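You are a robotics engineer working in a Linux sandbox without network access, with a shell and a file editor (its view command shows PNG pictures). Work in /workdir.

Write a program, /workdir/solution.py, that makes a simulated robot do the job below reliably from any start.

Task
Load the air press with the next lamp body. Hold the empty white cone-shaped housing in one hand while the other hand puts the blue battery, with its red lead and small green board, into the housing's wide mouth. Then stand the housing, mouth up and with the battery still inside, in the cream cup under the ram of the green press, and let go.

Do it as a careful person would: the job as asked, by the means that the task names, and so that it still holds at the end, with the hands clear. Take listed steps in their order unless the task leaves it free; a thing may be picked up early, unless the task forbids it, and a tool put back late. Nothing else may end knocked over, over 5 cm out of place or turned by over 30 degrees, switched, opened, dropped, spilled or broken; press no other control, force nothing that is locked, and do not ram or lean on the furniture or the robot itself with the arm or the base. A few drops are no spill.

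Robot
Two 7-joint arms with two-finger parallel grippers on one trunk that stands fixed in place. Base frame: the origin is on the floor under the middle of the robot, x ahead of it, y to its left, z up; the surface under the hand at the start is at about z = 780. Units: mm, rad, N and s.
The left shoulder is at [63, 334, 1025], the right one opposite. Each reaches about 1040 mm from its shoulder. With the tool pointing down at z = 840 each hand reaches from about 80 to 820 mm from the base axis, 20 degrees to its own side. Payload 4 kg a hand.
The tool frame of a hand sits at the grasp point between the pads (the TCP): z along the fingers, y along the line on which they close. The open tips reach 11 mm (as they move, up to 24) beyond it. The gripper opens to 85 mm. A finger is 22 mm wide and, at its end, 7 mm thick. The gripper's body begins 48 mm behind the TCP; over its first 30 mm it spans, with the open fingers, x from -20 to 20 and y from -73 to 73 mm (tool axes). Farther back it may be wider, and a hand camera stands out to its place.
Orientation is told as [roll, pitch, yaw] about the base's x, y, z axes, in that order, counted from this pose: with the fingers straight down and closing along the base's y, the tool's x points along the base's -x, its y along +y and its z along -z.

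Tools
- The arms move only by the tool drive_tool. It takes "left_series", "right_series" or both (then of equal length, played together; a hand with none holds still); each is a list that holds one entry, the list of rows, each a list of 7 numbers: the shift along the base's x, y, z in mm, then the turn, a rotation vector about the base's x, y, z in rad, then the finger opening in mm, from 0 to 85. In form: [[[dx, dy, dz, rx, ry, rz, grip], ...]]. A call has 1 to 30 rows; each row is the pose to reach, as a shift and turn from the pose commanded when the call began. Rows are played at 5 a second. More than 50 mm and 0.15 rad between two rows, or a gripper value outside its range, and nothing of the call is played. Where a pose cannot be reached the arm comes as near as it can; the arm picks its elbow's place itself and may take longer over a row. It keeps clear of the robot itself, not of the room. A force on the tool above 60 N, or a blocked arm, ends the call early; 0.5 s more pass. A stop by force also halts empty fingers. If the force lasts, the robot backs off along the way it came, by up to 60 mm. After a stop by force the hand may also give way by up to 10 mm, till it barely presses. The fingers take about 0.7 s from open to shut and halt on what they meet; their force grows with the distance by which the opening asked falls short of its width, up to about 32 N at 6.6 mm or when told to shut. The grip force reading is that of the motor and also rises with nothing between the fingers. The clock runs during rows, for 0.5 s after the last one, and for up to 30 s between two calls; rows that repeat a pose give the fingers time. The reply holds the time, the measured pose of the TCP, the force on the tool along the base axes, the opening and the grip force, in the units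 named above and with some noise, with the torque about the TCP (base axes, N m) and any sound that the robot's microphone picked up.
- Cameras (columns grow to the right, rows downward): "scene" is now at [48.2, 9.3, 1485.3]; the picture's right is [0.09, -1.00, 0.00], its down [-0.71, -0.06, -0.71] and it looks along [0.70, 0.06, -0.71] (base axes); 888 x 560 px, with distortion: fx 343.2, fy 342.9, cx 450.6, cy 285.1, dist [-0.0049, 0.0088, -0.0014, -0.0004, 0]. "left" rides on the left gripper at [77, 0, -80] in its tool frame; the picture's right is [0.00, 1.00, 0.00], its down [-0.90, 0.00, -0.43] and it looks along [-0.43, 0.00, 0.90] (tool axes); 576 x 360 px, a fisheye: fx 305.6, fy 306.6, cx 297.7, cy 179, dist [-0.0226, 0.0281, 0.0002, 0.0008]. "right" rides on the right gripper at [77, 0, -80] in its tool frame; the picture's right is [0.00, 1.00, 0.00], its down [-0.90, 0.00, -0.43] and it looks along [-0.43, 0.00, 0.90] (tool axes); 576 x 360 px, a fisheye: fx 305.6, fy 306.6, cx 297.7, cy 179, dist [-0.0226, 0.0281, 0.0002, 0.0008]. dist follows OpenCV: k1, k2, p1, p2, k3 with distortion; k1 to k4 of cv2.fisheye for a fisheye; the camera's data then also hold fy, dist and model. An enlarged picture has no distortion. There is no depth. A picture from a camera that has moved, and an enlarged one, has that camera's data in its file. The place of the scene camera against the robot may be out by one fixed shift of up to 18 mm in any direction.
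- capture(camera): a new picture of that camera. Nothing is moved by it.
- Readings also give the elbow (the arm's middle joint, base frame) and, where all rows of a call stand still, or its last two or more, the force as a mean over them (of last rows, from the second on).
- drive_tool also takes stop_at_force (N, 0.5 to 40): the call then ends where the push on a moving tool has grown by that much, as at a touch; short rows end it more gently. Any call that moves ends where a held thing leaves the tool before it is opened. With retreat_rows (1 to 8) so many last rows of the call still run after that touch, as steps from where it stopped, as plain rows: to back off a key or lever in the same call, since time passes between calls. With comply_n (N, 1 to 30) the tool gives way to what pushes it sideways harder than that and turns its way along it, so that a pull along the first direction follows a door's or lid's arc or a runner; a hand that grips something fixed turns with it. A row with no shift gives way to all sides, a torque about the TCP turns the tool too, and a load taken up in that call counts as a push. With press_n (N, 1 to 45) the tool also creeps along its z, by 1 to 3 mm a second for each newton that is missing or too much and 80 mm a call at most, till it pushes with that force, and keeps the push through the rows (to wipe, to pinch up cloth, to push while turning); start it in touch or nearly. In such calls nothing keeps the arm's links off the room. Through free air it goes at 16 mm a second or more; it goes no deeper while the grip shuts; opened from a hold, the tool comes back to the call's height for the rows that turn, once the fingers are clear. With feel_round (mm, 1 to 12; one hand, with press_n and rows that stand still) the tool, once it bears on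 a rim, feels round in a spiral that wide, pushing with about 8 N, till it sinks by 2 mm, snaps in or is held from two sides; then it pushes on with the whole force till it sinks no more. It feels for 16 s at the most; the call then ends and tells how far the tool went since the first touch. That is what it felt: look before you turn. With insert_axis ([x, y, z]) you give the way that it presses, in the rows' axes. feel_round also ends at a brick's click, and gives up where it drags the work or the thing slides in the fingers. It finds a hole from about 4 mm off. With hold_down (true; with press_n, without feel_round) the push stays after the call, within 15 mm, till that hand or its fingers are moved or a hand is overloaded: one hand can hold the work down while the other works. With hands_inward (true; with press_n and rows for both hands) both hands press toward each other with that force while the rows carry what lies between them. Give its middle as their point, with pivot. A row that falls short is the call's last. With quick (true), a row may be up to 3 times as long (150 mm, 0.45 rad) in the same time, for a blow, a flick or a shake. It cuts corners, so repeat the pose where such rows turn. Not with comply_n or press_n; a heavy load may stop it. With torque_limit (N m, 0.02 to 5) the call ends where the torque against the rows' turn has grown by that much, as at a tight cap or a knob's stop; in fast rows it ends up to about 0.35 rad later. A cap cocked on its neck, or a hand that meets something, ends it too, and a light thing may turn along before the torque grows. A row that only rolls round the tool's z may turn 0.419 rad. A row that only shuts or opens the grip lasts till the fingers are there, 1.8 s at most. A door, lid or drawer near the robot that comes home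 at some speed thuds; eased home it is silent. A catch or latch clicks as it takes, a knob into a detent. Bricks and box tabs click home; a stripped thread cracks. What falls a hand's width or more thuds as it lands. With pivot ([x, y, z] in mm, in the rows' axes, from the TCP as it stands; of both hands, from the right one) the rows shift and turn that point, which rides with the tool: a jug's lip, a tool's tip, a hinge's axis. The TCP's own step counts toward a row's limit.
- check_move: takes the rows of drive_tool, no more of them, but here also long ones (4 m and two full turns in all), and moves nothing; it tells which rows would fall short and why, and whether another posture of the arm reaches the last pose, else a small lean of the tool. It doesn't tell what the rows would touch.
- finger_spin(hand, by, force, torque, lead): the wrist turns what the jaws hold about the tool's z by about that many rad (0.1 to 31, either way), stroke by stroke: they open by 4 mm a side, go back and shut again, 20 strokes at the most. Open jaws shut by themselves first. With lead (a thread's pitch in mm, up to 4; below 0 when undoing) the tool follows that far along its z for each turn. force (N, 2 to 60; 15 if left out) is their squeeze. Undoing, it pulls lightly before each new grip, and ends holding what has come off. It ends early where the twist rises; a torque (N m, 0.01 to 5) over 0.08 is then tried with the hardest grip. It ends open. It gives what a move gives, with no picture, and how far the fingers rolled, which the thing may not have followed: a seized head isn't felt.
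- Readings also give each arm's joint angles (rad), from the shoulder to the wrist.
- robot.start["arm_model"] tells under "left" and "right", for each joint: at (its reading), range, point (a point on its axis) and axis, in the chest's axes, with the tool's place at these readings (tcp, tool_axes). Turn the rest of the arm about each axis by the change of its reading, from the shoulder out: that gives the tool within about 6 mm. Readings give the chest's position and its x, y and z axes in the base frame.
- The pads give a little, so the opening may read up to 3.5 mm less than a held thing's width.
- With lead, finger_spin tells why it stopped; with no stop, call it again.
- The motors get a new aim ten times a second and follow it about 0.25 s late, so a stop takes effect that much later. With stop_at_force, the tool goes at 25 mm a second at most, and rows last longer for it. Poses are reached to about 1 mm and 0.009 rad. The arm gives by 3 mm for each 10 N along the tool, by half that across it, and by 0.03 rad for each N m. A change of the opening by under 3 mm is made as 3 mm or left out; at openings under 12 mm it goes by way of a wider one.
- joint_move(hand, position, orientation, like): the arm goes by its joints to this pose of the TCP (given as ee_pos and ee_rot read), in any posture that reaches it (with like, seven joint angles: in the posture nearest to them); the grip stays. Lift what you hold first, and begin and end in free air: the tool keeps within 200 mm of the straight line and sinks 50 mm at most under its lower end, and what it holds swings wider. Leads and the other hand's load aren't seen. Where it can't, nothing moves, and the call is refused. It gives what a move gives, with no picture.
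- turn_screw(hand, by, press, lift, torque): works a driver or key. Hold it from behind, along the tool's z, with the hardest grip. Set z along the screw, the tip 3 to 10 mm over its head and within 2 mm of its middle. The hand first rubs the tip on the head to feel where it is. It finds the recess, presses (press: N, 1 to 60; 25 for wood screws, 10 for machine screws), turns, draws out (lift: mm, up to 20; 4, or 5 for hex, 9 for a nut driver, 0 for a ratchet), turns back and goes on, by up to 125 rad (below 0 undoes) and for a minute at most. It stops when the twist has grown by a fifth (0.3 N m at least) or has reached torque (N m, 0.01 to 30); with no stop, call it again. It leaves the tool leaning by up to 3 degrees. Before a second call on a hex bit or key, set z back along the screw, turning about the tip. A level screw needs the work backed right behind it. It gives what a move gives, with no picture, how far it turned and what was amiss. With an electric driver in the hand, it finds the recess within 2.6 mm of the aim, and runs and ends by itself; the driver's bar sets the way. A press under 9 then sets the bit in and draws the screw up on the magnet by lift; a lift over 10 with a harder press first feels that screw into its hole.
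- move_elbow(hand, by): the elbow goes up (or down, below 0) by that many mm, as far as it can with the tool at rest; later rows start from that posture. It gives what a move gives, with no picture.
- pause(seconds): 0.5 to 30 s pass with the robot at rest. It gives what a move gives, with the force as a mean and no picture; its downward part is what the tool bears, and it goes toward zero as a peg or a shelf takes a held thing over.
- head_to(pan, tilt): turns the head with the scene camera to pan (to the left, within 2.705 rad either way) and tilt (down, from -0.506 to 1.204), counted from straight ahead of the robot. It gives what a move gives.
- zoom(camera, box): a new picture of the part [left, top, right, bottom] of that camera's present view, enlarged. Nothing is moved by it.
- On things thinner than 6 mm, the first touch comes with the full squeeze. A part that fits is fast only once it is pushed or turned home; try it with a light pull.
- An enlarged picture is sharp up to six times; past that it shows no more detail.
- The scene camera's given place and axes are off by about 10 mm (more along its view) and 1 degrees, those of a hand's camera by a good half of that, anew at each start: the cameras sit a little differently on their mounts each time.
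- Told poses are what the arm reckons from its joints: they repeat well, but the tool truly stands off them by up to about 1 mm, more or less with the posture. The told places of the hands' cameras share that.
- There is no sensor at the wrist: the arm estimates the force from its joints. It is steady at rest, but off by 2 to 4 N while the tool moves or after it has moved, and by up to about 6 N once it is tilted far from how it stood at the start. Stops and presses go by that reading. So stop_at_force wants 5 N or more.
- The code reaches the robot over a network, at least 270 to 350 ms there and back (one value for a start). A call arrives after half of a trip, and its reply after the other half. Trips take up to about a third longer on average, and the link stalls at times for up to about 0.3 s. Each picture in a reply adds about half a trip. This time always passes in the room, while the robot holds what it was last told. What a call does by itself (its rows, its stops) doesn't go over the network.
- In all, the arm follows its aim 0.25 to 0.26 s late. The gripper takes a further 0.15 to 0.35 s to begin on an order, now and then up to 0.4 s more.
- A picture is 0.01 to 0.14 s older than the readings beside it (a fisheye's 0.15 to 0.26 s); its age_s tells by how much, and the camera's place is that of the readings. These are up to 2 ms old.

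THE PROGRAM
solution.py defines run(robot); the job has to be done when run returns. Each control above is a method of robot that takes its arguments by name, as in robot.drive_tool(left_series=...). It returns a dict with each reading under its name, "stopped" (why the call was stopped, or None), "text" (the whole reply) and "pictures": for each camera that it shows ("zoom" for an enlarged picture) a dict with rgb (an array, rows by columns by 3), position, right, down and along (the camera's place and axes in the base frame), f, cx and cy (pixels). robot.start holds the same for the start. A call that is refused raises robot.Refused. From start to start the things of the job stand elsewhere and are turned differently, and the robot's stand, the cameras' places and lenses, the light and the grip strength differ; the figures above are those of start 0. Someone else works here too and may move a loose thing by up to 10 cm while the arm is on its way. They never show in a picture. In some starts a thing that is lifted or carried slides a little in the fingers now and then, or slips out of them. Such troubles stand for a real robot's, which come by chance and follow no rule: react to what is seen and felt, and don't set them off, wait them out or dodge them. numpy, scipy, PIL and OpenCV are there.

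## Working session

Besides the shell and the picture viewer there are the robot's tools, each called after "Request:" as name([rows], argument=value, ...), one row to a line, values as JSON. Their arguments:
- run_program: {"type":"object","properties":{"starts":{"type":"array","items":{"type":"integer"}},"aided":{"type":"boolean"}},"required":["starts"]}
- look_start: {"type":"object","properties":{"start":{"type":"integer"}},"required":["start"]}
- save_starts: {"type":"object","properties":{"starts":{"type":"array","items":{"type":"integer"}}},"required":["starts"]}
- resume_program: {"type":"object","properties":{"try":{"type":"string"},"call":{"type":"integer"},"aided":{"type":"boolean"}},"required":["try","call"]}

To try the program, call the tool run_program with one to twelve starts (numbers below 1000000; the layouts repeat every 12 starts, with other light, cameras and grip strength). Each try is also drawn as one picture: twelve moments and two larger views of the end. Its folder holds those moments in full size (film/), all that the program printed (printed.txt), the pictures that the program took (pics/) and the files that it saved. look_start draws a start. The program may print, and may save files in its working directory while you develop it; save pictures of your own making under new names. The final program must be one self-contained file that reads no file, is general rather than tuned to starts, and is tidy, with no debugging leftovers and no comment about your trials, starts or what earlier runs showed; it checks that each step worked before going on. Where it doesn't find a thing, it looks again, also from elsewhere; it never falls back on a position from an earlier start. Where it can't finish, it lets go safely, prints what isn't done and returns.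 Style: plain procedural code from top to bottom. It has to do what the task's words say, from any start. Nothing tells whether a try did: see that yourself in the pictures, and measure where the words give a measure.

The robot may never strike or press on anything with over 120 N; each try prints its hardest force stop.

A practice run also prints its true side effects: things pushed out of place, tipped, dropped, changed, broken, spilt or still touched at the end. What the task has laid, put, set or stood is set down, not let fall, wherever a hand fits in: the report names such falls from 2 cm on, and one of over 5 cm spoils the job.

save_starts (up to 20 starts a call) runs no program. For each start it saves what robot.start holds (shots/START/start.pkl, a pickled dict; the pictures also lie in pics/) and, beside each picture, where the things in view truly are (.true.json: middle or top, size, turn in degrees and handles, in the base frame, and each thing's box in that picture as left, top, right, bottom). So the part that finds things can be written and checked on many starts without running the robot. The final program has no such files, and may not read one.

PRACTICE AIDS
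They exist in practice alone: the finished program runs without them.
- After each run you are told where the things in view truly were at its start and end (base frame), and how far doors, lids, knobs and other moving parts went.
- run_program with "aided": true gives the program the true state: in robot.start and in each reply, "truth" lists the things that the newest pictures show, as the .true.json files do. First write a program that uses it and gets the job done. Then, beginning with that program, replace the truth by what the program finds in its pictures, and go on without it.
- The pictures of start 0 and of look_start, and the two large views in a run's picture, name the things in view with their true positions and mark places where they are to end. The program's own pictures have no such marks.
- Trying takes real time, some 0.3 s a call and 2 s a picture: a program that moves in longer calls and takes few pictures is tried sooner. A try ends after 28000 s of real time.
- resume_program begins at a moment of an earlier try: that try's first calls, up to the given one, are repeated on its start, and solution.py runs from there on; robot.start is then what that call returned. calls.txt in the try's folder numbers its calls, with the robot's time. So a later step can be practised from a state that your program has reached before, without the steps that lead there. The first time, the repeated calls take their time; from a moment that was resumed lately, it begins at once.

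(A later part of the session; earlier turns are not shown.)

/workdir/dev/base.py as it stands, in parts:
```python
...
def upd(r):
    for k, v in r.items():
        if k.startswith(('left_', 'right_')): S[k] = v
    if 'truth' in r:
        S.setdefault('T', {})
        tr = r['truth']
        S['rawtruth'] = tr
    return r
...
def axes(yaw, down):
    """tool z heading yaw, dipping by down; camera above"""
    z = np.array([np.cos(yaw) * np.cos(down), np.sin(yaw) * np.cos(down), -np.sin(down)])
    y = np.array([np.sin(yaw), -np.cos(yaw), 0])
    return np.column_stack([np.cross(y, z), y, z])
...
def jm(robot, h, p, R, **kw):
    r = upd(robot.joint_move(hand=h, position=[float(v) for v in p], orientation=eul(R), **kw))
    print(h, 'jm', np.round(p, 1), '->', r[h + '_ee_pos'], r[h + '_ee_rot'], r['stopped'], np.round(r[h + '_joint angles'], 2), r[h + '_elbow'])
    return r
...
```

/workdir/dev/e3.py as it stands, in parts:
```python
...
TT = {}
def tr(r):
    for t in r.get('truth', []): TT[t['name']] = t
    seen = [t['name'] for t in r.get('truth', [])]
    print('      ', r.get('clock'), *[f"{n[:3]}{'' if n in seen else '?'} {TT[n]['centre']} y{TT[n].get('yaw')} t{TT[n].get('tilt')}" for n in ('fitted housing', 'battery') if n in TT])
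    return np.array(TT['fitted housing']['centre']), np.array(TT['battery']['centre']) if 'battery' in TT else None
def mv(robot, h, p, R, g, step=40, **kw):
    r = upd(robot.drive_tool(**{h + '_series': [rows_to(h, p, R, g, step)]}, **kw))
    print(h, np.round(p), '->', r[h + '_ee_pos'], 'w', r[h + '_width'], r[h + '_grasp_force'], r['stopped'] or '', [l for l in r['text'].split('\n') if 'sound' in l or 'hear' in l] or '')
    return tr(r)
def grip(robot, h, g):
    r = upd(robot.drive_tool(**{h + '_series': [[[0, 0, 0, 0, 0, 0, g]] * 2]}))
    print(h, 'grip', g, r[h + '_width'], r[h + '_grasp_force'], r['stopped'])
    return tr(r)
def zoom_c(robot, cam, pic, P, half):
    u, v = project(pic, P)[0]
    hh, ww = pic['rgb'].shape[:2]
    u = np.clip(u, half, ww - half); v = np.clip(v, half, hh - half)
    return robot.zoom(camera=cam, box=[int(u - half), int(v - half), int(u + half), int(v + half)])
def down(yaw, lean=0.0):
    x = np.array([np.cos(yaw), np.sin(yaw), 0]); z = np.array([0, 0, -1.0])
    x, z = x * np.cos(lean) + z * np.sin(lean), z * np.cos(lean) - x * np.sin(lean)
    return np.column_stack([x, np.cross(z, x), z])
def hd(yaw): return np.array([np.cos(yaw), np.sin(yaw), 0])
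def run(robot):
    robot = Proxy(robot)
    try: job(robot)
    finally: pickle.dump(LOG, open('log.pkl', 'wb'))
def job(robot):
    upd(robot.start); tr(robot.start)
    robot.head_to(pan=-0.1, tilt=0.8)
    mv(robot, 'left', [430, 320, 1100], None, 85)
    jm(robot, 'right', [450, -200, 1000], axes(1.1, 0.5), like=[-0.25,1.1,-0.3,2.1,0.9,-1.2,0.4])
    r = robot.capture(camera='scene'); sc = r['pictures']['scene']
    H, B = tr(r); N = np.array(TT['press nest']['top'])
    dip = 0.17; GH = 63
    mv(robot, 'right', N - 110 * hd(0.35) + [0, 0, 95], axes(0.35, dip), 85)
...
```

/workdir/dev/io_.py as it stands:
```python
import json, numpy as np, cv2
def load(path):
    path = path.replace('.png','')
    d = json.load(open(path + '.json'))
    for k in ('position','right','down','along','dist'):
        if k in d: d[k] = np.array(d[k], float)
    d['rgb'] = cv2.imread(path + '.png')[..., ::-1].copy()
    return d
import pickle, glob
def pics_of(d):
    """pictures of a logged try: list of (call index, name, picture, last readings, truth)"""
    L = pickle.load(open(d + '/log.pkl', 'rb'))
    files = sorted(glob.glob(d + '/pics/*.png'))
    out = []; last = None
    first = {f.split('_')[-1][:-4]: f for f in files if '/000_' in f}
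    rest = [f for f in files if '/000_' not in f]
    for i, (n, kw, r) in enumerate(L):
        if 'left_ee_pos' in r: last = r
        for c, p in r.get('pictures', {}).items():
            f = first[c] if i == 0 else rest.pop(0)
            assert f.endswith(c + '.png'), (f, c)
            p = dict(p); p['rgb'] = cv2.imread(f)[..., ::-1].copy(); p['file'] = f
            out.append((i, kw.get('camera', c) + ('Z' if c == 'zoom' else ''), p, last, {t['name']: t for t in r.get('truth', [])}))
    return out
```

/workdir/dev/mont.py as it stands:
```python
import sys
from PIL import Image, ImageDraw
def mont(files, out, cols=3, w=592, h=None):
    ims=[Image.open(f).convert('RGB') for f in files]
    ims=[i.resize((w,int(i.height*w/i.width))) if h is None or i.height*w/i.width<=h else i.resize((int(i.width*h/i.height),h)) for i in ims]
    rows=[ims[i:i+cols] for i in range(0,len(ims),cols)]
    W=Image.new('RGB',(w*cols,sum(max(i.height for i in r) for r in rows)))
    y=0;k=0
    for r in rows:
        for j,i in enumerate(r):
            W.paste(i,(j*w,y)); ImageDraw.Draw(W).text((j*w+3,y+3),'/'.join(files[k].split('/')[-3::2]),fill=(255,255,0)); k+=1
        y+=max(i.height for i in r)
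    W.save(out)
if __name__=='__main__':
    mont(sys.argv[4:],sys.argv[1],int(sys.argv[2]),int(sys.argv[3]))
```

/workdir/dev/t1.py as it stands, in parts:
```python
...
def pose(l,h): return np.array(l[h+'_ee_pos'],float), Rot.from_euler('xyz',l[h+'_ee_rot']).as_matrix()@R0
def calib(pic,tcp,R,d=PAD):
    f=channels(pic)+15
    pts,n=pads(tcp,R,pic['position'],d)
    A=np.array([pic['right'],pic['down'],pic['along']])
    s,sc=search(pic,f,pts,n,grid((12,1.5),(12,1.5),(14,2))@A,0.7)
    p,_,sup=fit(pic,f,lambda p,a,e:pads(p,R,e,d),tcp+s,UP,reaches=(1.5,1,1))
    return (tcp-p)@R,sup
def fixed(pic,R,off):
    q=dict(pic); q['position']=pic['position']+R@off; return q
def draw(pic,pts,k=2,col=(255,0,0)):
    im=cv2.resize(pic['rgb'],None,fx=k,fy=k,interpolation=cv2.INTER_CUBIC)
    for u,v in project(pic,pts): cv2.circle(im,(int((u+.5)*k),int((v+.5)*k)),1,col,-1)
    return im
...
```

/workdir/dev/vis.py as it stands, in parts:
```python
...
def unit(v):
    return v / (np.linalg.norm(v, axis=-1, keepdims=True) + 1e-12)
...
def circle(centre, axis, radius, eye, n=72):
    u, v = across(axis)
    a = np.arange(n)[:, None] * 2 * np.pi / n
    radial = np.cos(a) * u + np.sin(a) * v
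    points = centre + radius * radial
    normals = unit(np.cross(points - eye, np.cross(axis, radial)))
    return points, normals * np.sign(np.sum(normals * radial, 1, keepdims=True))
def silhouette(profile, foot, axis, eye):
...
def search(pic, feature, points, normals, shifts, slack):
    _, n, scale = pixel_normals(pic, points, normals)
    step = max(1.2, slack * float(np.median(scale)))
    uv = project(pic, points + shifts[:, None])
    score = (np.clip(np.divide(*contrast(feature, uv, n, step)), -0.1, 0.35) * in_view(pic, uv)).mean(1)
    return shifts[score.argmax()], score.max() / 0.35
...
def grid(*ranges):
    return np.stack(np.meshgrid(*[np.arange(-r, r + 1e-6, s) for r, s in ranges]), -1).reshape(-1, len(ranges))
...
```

```bash
cd /workdir; python3 - <<'E'
s=open('dev/e3.py').read()
head=s[:s.index('def job(robot):')]
job='''
def print(*a, **k): pass
def shot(robot, cam, P, rad):
    r = robot.capture(camera=cam); pic = r['pictures'][cam]
    half = min(179, pic['f'] * rad / np.linalg.norm(P - pic['position']))
    zoom_c(robot, cam, pic, np.array(P, float), half)
    return tr(r)
def job(robot):
    upd(robot.start); tr(robot.start)
    robot.head_to(pan=-0.1, tilt=0.8)
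    mv(robot, 'left', [430, 320, 1100], None, 85)
    jm(robot, 'right', [450, -200, 1000], axes(1.1, 0.5), like=[-0.25,1.1,-0.3,2.1,0.9,-1.2,0.4])
    r = robot.capture(camera='scene'); sc = r['pictures']['scene']
    H, B = tr(r); N = np.array(TT['press nest']['top'])
    for P, rad in ((H, 90), (B, 90), (N + [-80, 105, -20], 230)):
        zoom_c(robot, 'scene', sc, P, sc['f'] * rad / np.linalg.norm(P - sc['position']))
    dip = 0.17; GH = 63
    mv(robot, 'right', N - 130 * hd(0.35) + [0, 0, 110], axes(0.35, dip), 85)
    shot(robot, 'right', N + [0, 0, 34], 55)
    mv(robot, 'right', N - 45 * hd(0.35) + [0, 0, 75], axes(0.35, dip), 85)
    shot(robot, 'right', N + [0, 0, 34], 55)
    mv(robot, 'right', N - 130 * hd(0.35) + [0, 0, 110], axes(0.35, dip), 85)
    mv(robot, 'right', [480, -200, 980], axes(1.0, 0.3), 85)
    for yaw in np.arange(0.5, 1.8, 0.05):
        if np.linalg.norm(np.array([H[0], H[1], 900]) - 400 * hd(yaw) - [63, -334, 1025]) > 290 and H[0] - 400 * np.cos(yaw) > 200: break
    a = hd(yaw); R = axes(yaw, dip)
    G = np.array([H[0], H[1], 780 + GH])
    mv(robot, 'right', G - 90 * a + [0, 0, 70], R, 85)
    shot(robot, 'right', H, 65)
    mv(robot, 'right', G - 60 * a, R, 85)
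    shot(robot, 'right', H, 65)
    mv(robot, 'right', G, R, 85, step=15)
    shot(robot, 'right', H + [0, 0, 36], 45)
    grip(robot, 'right', 57)
    mv(robot, 'right', G + [0, 0, 30], R, 57, step=10)
    M = np.array([450, 0, 780 + GH + 30]); R = axes(1.45, dip)
    mv(robot, 'right', M, R, 57, step=25)
    H, B = shot(robot, 'right', M + [0, 0, 9], 45)
    RL = down(np.pi / 2, 0.35)
    jm(robot, 'left', [B[0] - 40, B[1] + 40, 980], RL, like=[0.26, 0.92, -0.08, 1.11, 0.07, 1.11, -1.9])
    H, B = shot(robot, 'left', B, 60)
    GB = np.array([B[0], B[1], 850.0]) + 3 * RL[:, 0] * [1, 1, 0]
    mv(robot, 'left', GB - RL[:, 2] * 50, RL, 85)
    shot(robot, 'left', B, 60)
    mv(robot, 'left', GB, RL, 45, step=15)
    shot(robot, 'left', B, 55)
    grip(robot, 'left', 0)
    mv(robot, 'left', GB + [0, 0, 50], RL, 0, step=15)
    RL = down(1.45, 0.35)
    mv(robot, 'left', [M[0] + 30, M[1] + 80, 967], RL, 0, step=30)
    H, B = mv(robot, 'left', [M[0], M[1], 967], RL, 0, step=30)
    shot(robot, 'right', M + [0, 0, 30], 60)
    shot(robot, 'left', B, 55)
    mv(robot, 'left', [M[0], M[1] + 200, 967], RL, 0, step=30)
    mv(robot, 'left', [M[0], M[1] + 100, 930], down(1.45, 1.1), 0, step=30)
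    shot(robot, 'left', H, 55)
'''
open('dev/e4.py','w').write(head+job)
E
cat dev/base.py dev/e4.py > solution.py
```

```text
(no output)
```

Request:
run_program(starts=[1,3,4,7,8,11], aided=true)

```text
start 1: the program ran to its end; ended at 77 s after 50 calls; force stops 0; side effects: fitted is still touched; cell in is still touched; picture: runs/007_start1/film.png
truly, at the start (base frame, mm): fitted housing middle [480.0, -50.0, 816.0], turned -90.0 degrees; battery middle [650.0, 150.0, 812.0], turned -90.0 degrees; press nest top [726.0, -296.0, 871.0], turned -78.0 degrees; press ram middle [726.0, -296.0, 1079.0], slid to 0.0 (shut 0.0, open 105.0); green press button middle [646.0, -191.0, 857.0], slid to -0.0 (shut 0.0, open 5.0); thin nylon block middle [655.0, -278.0, 840.0], turned -78.0 degrees; air hose middle [783.0, -266.0, 913.0]
truly, at the end (base frame, mm): fitted housing middle [451.0, 1.0, 845.0], turned -73.0 degrees; battery middle [447.0, 71.0, 905.0], turned -97.0 degrees; press nest top [726.0, -296.0, 871.0], turned -78.0 degrees; battery lead middle [453.0, 101.0, 925.0], turned to 0.6 degrees (shut 0.0, open 110.0); battery lead middle [456.0, 102.0, 929.0], turned to -0.3 degrees (shut 0.0, open 110.0); battery lead middle [455.0, 96.0, 936.0], turned to 0.7 degrees (shut 0.0, open 110.0); driver board middle [447.0, 77.0, 928.0], turned to 0.0 degrees (shut 0.0, open 170.0); green press button middle [646.0, -191.0, 857.0], slid to -0.0 (shut 0.0, open 5.0); thin nylon block middle [655.0, -278.0, 840.0], turned -78.0 degrees; thick nylon block middle [783.0, -266.0, 848.0], turned -78.0 degrees; air hose middle [783.0, -266.0, 913.0]
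truly, parts that move: press ram slides from 0 (shut) to 105 (open) mm: 0 at the start, 0 to 0 on the way, 0 at the end; green press button slides from 0 (shut) to 5 (open) mm: -0 at the start, -0 to -0 on the way, -0 at the end; driver board turns from 0 (shut) to 170 (open) degrees: 0 at the start, 0 to 0.1 on the way, 0 at the end; battery lead turns from 0 (shut) to 110 (open) degrees: 0.3 at the start, 0.3 to 0.3 on the way, 0.3 at the end; battery lead turns from 0 (shut) to 110 (open) degrees: -0 at the start, -0 to -0 on the way, -0 at the end; battery lead turns from 0 (shut) to 110 (open) degrees: 0.2 at the start, 0.2 to 0.2 on the way, 0.2 at the end; battery lead turns from 0 (shut) to 110 (open) degrees: 0 at the start, 0 to 0 on the way, 0 at the end; red air valve lever turns from 0 (shut) to 90 (open) degrees: 0 at the start, 0 to 0 on the way, 0 at the end

start 3: the program ran to its end; ended at 74 s after 50 calls; force stops 0; side effects: fitted is still touched; cell in is still touched; picture: runs/007_start3/film.png
truly, at the start (base frame, mm): fitted housing middle [480.0, -50.0, 816.0], turned -90.0 degrees; battery middle [650.0, 150.0, 812.0], turned -90.0 degrees; press nest top [726.0, -296.0, 871.0], turned -78.0 degrees; press ram middle [726.0, -296.0, 1079.0], slid to 0.0 (shut 0.0, open 105.0); driver board middle [650.0, 138.0, 834.0], turned to 0.0 degrees (shut 0.0, open 170.0); green press button middle [646.0, -191.0, 857.0], slid to -0.0 (shut 0.0, open 5.0); thin nylon block middle [655.0, -278.0, 840.0], turned -78.0 degrees; air hose middle [783.0, -266.0, 913.0]
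truly, at the end (base frame, mm): fitted housing middle [451.0, 1.0, 845.0], turned -73.0 degrees; battery middle [447.0, 72.0, 904.0], turned -98.0 degrees; press nest top [726.0, -296.0, 871.0], turned -78.0 degrees; battery lead middle [453.0, 102.0, 925.0], turned to 0.6 degrees (shut 0.0, open 110.0); battery lead middle [456.0, 103.0, 929.0], turned to 0.1 degrees (shut 0.0, open 110.0); battery lead middle [455.0, 97.0, 935.0], turned to 0.7 degrees (shut 0.0, open 110.0); driver board middle [447.0, 77.0, 928.0], turned to -0.3 degrees (shut 0.0, open 170.0); green press button middle [646.0, -191.0, 857.0], slid to -0.0 (shut 0.0, open 5.0); thin nylon block middle [655.0, -278.0, 840.0], turned -78.0 degrees; thick nylon block middle [783.0, -266.0, 848.0], turned -78.0 degrees; air hose middle [783.0, -266.0, 913.0]
truly, parts that move: press ram slides from 0 (shut) to 105 (open) mm: 0 at the start, 0 to 0 on the way, 0 at the end; driver board turns from 0 (shut) to 170 (open) degrees: 0 at the start, -0.3 to 0 on the way, -0.3 at the end; green press button slides from 0 (shut) to 5 (open) mm: -0 at the start, -0 to -0 on the way, -0 at the end; battery lead turns from 0 (shut) to 110 (open) degrees: 0.3 at the start, 0.3 to 0.3 on the way, 0.3 at the end; battery lead turns from 0 (shut) to 110 (open) degrees: -0 at the start, -0 to -0 on the way, -0 at the end; battery lead turns from 0 (shut) to 110 (open) degrees: 0.2 at the start, 0.2 to 0.2 on the way, 0.2 at the end; battery lead turns from 0 (shut) to 110 (open) degrees: 0 at the start, 0 to 0 on the way, 0 at the end; red air valve lever turns from 0 (shut) to 90 (open) degrees: 0 at the start, 0 to 0 on the way, 0 at the end

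start 4: the program ran to its end; ended at 76 s after 50 calls; force stops 0; side effects: fitted is still touched; cell in is still touched; picture: runs/007_start4/film.png
truly, at the start (base frame, mm): fitted housing middle [530.0, -100.0, 816.0], turned -90.0 degrees; battery middle [700.0, 100.0, 812.0], turned -90.0 degrees; press nest top [776.0, -346.0, 871.0], turned -78.0 degrees; driver board middle [700.0, 88.0, 834.0], turned to 0.0 degrees (shut 0.0, open 170.0); press ram middle [776.0, -346.0, 1079.0], slid to 0.0 (shut 0.0, open 105.0)
truly, at the end (base frame, mm): fitted housing middle [450.0, 1.0, 846.0], turned -64.0 degrees; battery middle [447.0, 72.0, 905.0], turned -97.0 degrees; press nest top [776.0, -346.0, 871.0], turned -78.0 degrees; battery lead middle [453.0, 102.0, 925.0], turned to 0.6 degrees (shut 0.0, open 110.0); battery lead middle [457.0, 103.0, 929.0], turned to -0.3 degrees (shut 0.0, open 110.0); battery lead middle [456.0, 97.0, 936.0], turned to 0.7 degrees (shut 0.0, open 110.0); driver board middle [448.0, 77.0, 928.0], turned to 0.0 degrees (shut 0.0, open 170.0); green press button middle [696.0, -241.0, 857.0], slid to -0.0 (shut 0.0, open 5.0); thin nylon block middle [705.0, -328.0, 840.0], turned -78.0 degrees
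truly, parts that move: driver board turns from 0 (shut) to 170 (open) degrees: 0 at the start, 0 to 0.1 on the way, 0 at the end; press ram slides from 0 (shut) to 105 (open) mm: 0 at the start, 0 to 0 on the way, 0 at the end; green press button slides from 0 (shut) to 5 (open) mm: -0 at the start, -0 to -0 on the way, -0 at the end; battery lead turns from 0 (shut) to 110 (open) degrees: 0 at the start, 0 to 0 on the way, 0 at the end; battery lead turns from 0 (shut) to 110 (open) degrees: 0.2 at the start, 0.2 to 0.2 on the way, 0.2 at the end; battery lead turns from 0 (shut) to 110 (open) degrees: -0 at the start, -0 to -0 on the way, -0 at the end; battery lead turns from 0 (shut) to 110 (open) degrees: 0.3 at the start, 0.3 to 0.3 on the way, 0.3 at the end; red air valve lever turns from 0 (shut) to 90 (open) degrees: 0 at the start, 0 to 0 on the way, 0 at the end

start 7: the program ran to its end; ended at 80 s after 50 calls; force stops 0; side effects: fitted is still touched; cell in is still touched; picture: runs/007_start7/film.png
truly, at the start (base frame, mm): fitted housing middle [530.0, -150.0, 816.0], turned -90.0 degrees; battery middle [700.0, 50.0, 812.0], turned -90.0 degrees; press nest top [776.0, -396.0, 871.0], turned -78.0 degrees; driver board middle [700.0, 38.0, 834.0], turned to 0.0 degrees (shut 0.0, open 170.0); green press button middle [696.0, -291.0, 857.0], slid to -0.0 (shut 0.0, open 5.0); press ram middle [776.0, -396.0, 1079.0], slid to 0.0 (shut 0.0, open 105.0)
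truly, at the end (base frame, mm): fitted housing middle [450.0, 1.0, 846.0], turned -61.0 degrees; battery middle [447.0, 73.0, 904.0], turned -97.0 degrees; press nest top [776.0, -396.0, 871.0], turned -78.0 degrees; battery lead middle [453.0, 103.0, 924.0], turned to 0.6 degrees (shut 0.0, open 110.0); battery lead middle [457.0, 104.0, 928.0], turned to -0.3 degrees (shut 0.0, open 110.0); battery lead middle [456.0, 98.0, 935.0], turned to 0.7 degrees (shut 0.0, open 110.0); driver board middle [448.0, 78.0, 927.0], turned to 0.1 degrees (shut 0.0, open 170.0); green press button middle [696.0, -291.0, 857.0], slid to -0.0 (shut 0.0, open 5.0)
truly, parts that move: driver board turns from 0 (shut) to 170 (open) degrees: 0 at the start, 0 to 0.1 on the way, 0.1 at the end; green press button slides from 0 (shut) to 5 (open) mm: -0 at the start, -0 to -0 on the way, -0 at the end; press ram slides from 0 (shut) to 105 (open) mm: 0 at the start, 0 to 0 on the way, 0 at the end; battery lead turns from 0 (shut) to 110 (open) degrees: 0 at the start, 0 to 0 on the way, 0 at the end; battery lead turns from 0 (shut) to 110 (open) degrees: 0.2 at the start, 0.2 to 0.2 on the way, 0.2 at the end; battery lead turns from 0 (shut) to 110 (open) degrees: -0 at the start, -0 to -0 on the way, -0 at the end; battery lead turns from 0 (shut) to 110 (open) degrees: 0.3 at the start, 0.3 to 0.3 on the way, 0.3 at the end; red air valve lever turns from 0 (shut) to 90 (open) degrees: 0 at the start, 0 to 0 on the way, 0 at the end

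start 8: the program ran to its end; ended at 79 s after 50 calls; force stops 0; side effects: fitted is still touched; cell in is still touched; cell in board is still touched; picture: runs/007_start8/film.png
truly, at the start (base frame, mm): fitted housing middle [580.0, 0.0, 816.0], turned -90.0 degrees; battery middle [750.0, 200.0, 812.0], turned -90.0 degrees; press nest top [826.0, -246.0, 871.0], turned -78.0 degrees; press ram middle [826.0, -246.0, 1079.0], slid to 0.0 (shut 0.0, open 105.0); driver board middle [750.0, 188.0, 834.0], turned to 0.0 degrees (shut 0.0, open 170.0); green press button middle [746.0, -141.0, 857.0], slid to -0.0 (shut 0.0, open 5.0); thin nylon block middle [755.0, -228.0, 840.0], turned -78.0 degrees
truly, at the end (base frame, mm): fitted housing middle [451.0, 1.0, 845.0], turned -58.0 degrees; battery middle [445.0, 72.0, 905.0], turned -90.0 degrees; press nest top [826.0, -246.0, 871.0], turned -78.0 degrees; battery lead middle [450.0, 102.0, 925.0], turned to 0.6 degrees (shut 0.0, open 110.0); battery lead middle [454.0, 98.0, 935.0], turned to 0.7 degrees (shut 0.0, open 110.0); battery lead middle [454.0, 104.0, 928.0], turned to -0.3 degrees (shut 0.0, open 110.0); driver board middle [447.0, 78.0, 928.0], turned to -0.4 degrees (shut 0.0, open 170.0); green press button middle [746.0, -141.0, 857.0], slid to -0.0 (shut 0.0, open 5.0); thin nylon block middle [755.0, -228.0, 840.0], turned -78.0 degrees
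truly, parts that move: press ram slides from 0 (shut) to 105 (open) mm: 0 at the start, 0 to 0 on the way, 0 at the end; driver board turns from 0 (shut) to 170 (open) degrees: 0 at the start, -0.4 to 0 on the way, -0.4 at the end; green press button slides from 0 (shut) to 5 (open) mm: -0 at the start, -0 to -0 on the way, -0 at the end; battery lead turns from 0 (shut) to 110 (open) degrees: 0.3 at the start, 0.3 to 0.3 on the way, 0.3 at the end; battery lead turns from 0 (shut) to 110 (open) degrees: -0 at the start, -0 to -0 on the way, -0 at the end; battery lead turns from 0 (shut) to 110 (open) degrees: 0.2 at the start, 0.2 to 0.2 on the way, 0.2 at the end; battery lead turns from 0 (shut) to 110 (open) degrees: 0 at the start, 0 to 0 on the way, 0 at the end; battery lead turns from 0 (shut) to 110 (open) degrees: 0.2 at the start, 0.2 to 0.2 on the way, 0.2 at the end

start 11: the program ran to its end; ended at 80 s after 50 calls; force stops 0; side effects: fitted is still touched; cell in is still touched; cell in board is still touched; picture: runs/007_start11/film.png
truly, at the start (base frame, mm): fitted housing middle [480.0, -150.0, 816.0], turned -90.0 degrees; battery middle [650.0, 50.0, 812.0], turned -90.0 degrees; press nest top [726.0, -396.0, 871.0], turned -78.0 degrees; driver board middle [650.0, 38.0, 834.0], turned to 0.0 degrees (shut 0.0, open 170.0); press ram middle [726.0, -396.0, 1079.0], slid to 0.0 (shut 0.0, open 105.0); green press button middle [646.0, -291.0, 857.0], slid to -0.0 (shut 0.0, open 5.0); thin nylon block middle [655.0, -378.0, 840.0], turned -78.0 degrees; air hose middle [783.0, -366.0, 913.0]; thick nylon block middle [783.0, -366.0, 848.0], turned -78.0 degrees
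truly, at the end (base frame, mm): fitted housing middle [451.0, 2.0, 846.0], turned -67.0 degrees; battery middle [447.0, 72.0, 905.0], turned -106.0 degrees; press nest top [726.0, -396.0, 871.0], turned -78.0 degrees; battery lead middle [454.0, 102.0, 925.0], turned to 0.4 degrees (shut 0.0, open 110.0); battery lead middle [457.0, 103.0, 929.0], turned to -1.0 degrees (shut 0.0, open 110.0); battery lead middle [455.0, 97.0, 936.0], turned to 0.7 degrees (shut 0.0, open 110.0); driver board middle [446.0, 78.0, 928.0], turned to 0.6 degrees (shut 0.0, open 170.0); green press button middle [646.0, -291.0, 857.0], slid to -0.0 (shut 0.0, open 5.0); thin nylon block middle [655.0, -378.0, 840.0], turned -78.0 degrees
truly, parts that move: driver board turns from 0 (shut) to 170 (open) degrees: 0 at the start, -0.4 to 0.6 on the way, 0.6 at the end; press ram slides from 0 (shut) to 105 (open) mm: 0 at the start, 0 to 0 on the way, 0 at the end; green press button slides from 0 (shut) to 5 (open) mm: -0 at the start, -0 to -0 on the way, -0 at the end; battery lead turns from 0 (shut) to 110 (open) degrees: 0 at the start, 0 to 0 on the way, 0 at the end; battery lead turns from 0 (shut) to 110 (open) degrees: 0.2 at the start, 0.2 to 0.2 on the way, 0.2 at the end; battery lead turns from 0 (shut) to 110 (open) degrees: -0 at the start, -0 to -0 on the way, -0 at the end; battery lead turns from 0 (shut) to 110 (open) degrees: 0.3 at the start, 0.3 to 0.3 on the way, 0.3 at the end; red air valve lever turns from 0 (shut) to 90 (open) degrees: 0 at the start, 0 to 0 on the way, 0 at the end
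```

```bash
cd /workdir; python3 - <<'E'
import sys; sys.path.insert(0,'dev')
from io_ import *
P=pics_of('runs/007_start3')
print([(i,n) for i,n,p,l,t in P])
import subprocess
subprocess.run(['python3','dev/mont.py','/tmp/m.png','4','480']+[p['file'] for i,n,p,l,t in P if n.endswith('Z')])
E
```

```text
[(0, 'scene'), (0, 'right'), (0, 'left'), (4, 'scene'), (5, 'sceneZ'), (6, 'sceneZ'), (7, 'sceneZ'), (9, 'right'), (10, 'rightZ'), (12, 'right'), (13, 'rightZ'), (17, 'right'), (18, 'rightZ'), (20, 'right'), (21, 'rightZ'), (23, 'right'), (24, 'rightZ'), (28, 'right'), (29, 'rightZ'), (31, 'left'), (32, 'leftZ'), (34, 'left'), (35, 'leftZ'), (37, 'left'), (38, 'leftZ'), (43, 'right'), (44, 'rightZ'), (45, 'left'), (46, 'leftZ'), (49, 'left'), (50, 'leftZ')]
```

View /tmp/m.png

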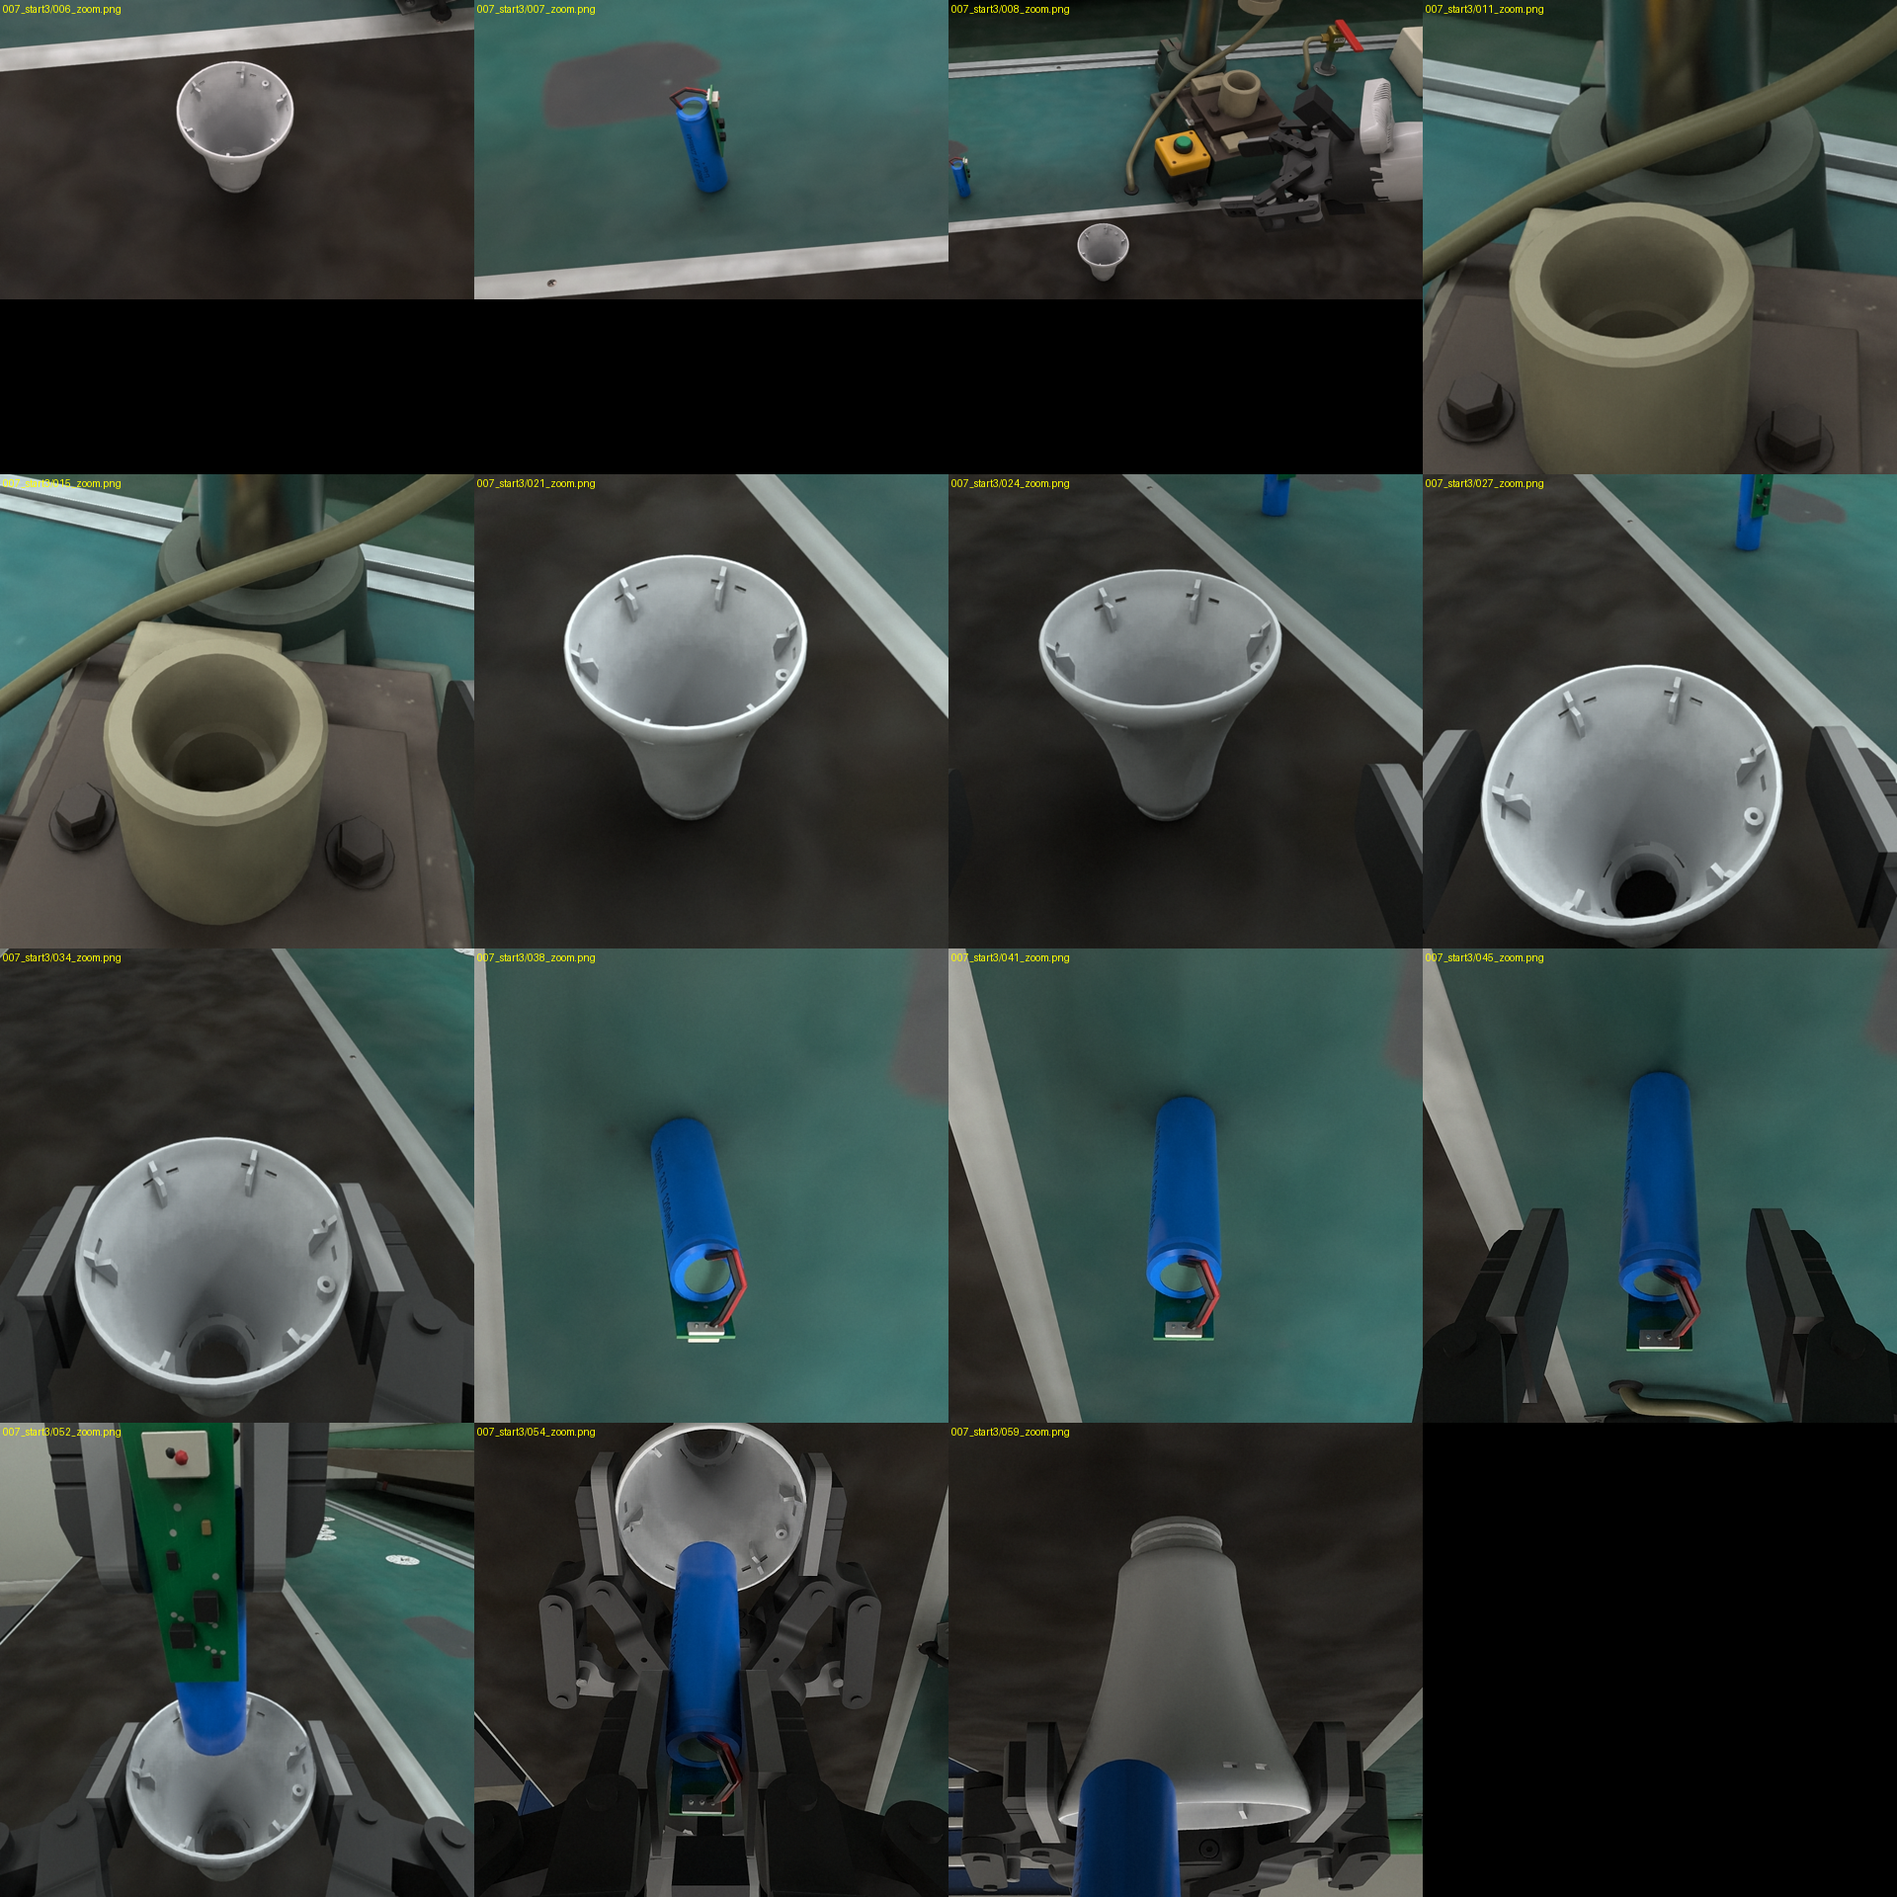

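```bash
cd /workdir; cat > dev/t5.py <<'E'
import sys,time; sys.path.insert(0,'dev')
from t1 import *
ST=(1,3,4,7,8,11)
D={s:{i:(p,l,t) for i,n,p,l,t in pics_of(f'runs/007_start{s}') if i} for s in ST}
def ring(c,a,e,ri=23,ro=29.5):
    p1,n1=circle(c,a,ri,e,90)
    if ro is None: return p1,-n1
    p2,n2=circle(c,a,ro,e,40)
    return np.vstack([p1,p2]),np.vstack([-n1,n2])
def offs(pad):
    return {s:{h:np.array([calib(P[i][0],*pose(P[i][1],h),pad)[0] for i in ii]) for h,ii in (('right',(9,12,17,20,23)),('left',(31,34)))} for s,P in D.items()}
def err(O,i,cam,name,dz,feat,ol,**kw):
    E=[];ims=[]
    for s,P in D.items():
        p,l,t=P[i]; tcp,R=pose(l,cam); q=fixed(p,R,np.median(O[s][cam],0))
        hd=unit(np.cross(UP,R[:,1])); F=np.array([hd,np.cross(UP,hd),UP])
        t=t[name]; H=np.array(t.get('centre',t.get('top')))+[0,0,dz]; f=feat(q)
        sh,sc=search(q,f,*ol(H,UP,q['position']),grid((8,1),(5,.5),(0,1))@F,0.8)
        a,ax,sup=fit(q,f,ol,H+sh,UP,reaches=(3,2,1,.7,.5),**kw)
        E.append([*(F@(a-H)),*np.degrees(F@ax)[:2],sup*10]); ims.append(draw(q,ol(a,ax,q['position'])[0],1))
    E=np.array(E); print(i,name[:7],'eye',F@(q['position']-H),'mean',E.mean(0),'std',E.std(0),'lat',E[:,1])
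    return ims
if __name__=='__main__':
    O=offs(PAD)
    print(O[3],O[8])
    for i in (18,21,24): ims=err(O,i,'right','fitted housing',-36,whiteness,lambda p,a,e:silhouette(HOUSING,p,a,e))
    for i in (24,29): im2=err(O,i,'right','fitted housing',36,whiteness,lambda p,a,e:circle(p,a,33.4,e,100),sd_tilt=0.1)
    for i in (10,13): im3=err(O,i,'right','press nest',34,creaminess,lambda p,a,e:ring(p,a,e,22,None))
    for i in (32,35,38): im4=err(O,i,'left','battery',-32,blueness,lambda p,a,e:silhouette(CELL,p,a,e))
    cv2.imwrite('/tmp/m.png',np.vstack([np.hstack(x[:3]) for x in (ims,im2,im3)])[...,::-1])
E
python3 dev/t5.py
```

```text
{'right': array([[8.4, 4.7, 2. ],
       [8.7, 4. , 2. ],
       [8.4, 4.8, 2.1],
       [7.8, 4.9, 3.4],
       [8.1, 5.6, 2.9]]), 'left': array([[-0.9,  0.4,  1.2],
       [-0.8,  1.1,  0.7]])} {'right': array([[-3.4,  0.1,  3.5],
       [-2.4, -0.1,  3.4],
       [-2.8,  0.2,  4.7],
       [-3.1, -0.1,  3. ],
       [-2.7,  0.2,  3.5]]), 'left': array([[ 1.1,  6.2, -3.8],
       [ 0.9,  6.6, -3.2]])}
18 fitted  eye [-153.2   -2.7  222. ] mean [-0.1  0.7  1.7 -0.  -0.   9.5] std [0.7 1.6 0.3 0.  0.  0.3] lat [ 1.6  2.6  0.8 -1.3 -1.4  2.1]
21 fitted  eye [-123.4    0.1  151.4] mean [ 0.4  0.5  1.4 -0.  -0.   9.4] std [0.5 1.4 0.3 0.  0.  0.3] lat [ 0.5  2.7  0.2 -0.8 -1.4  1.7]
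24 fitted  eye [-63.3  -2.2 152.6] mean [ 1.4  0.3  1.1  0.  -0.   9.7] std [0.7 1.  0.4 0.  0.  0.2] lat [-0.1  1.9 -0.2 -0.6 -0.6  1.6]
24 fitted  eye [-63.3  -2.2  80.6] mean [ 2.1  0.3  0.2  0.3 -0.3 10. ] std [0.6 1.1 0.3 0.2 0.5 0. ] lat [-0.3  2.  -0.6 -0.4 -0.7  1.6]
29 fitted  eye [-64.5  -0.2  79.7] mean [ 5.4 -0.  -4.4 -3.2 -0.8 10. ] std [1.  1.2 0.9 0.2 1.5 0. ] lat [-1.   1.7 -1.1  0.5 -1.4  1. ]
10 press n eye [-192.6   -2.6  164.5] mean [-2.3  1.4  2.3  0.  -0.  10. ] std [0.5 1.5 1.  0.  0.  0. ] lat [ 3.2  2.7  1.5 -0.4 -0.9  2.4]
13 press n eye [-107.7   -1.7  129.5] mean [-0.8  1.   2.   0.  -0.  10. ] std [0.6 0.9 0.7 0.  0.  0. ] lat [ 2.1  1.4  1.3  0.  -0.3  1.7]
32 battery eye [133.1  48.3 237.9] mean [3.4 0.6 3.2 0.  0.  9.3] std [1.2 1.3 1.3 0.  0.  0.4] lat [ 0.6  0.9  2.   1.8 -1.8 -0.1]
35 battery eye [112.8   7.2 154.6] mean [ 2.9 -0.4  0.9  0.   0.   9.5] std [0.8 0.9 0.5 0.  0.  0.3] lat [-0.5 -0.3  0.7  0.3 -2.1 -0.6]
38 battery eye [ 96.7   8.1 106.9] mean [ 0.8 -0.4 -0.7  0.   0.   9.8] std [0.9 0.8 0.7 0.  0.  0. ] lat [-0.3 -0.3  0.6  0.  -2.  -0.5]
```

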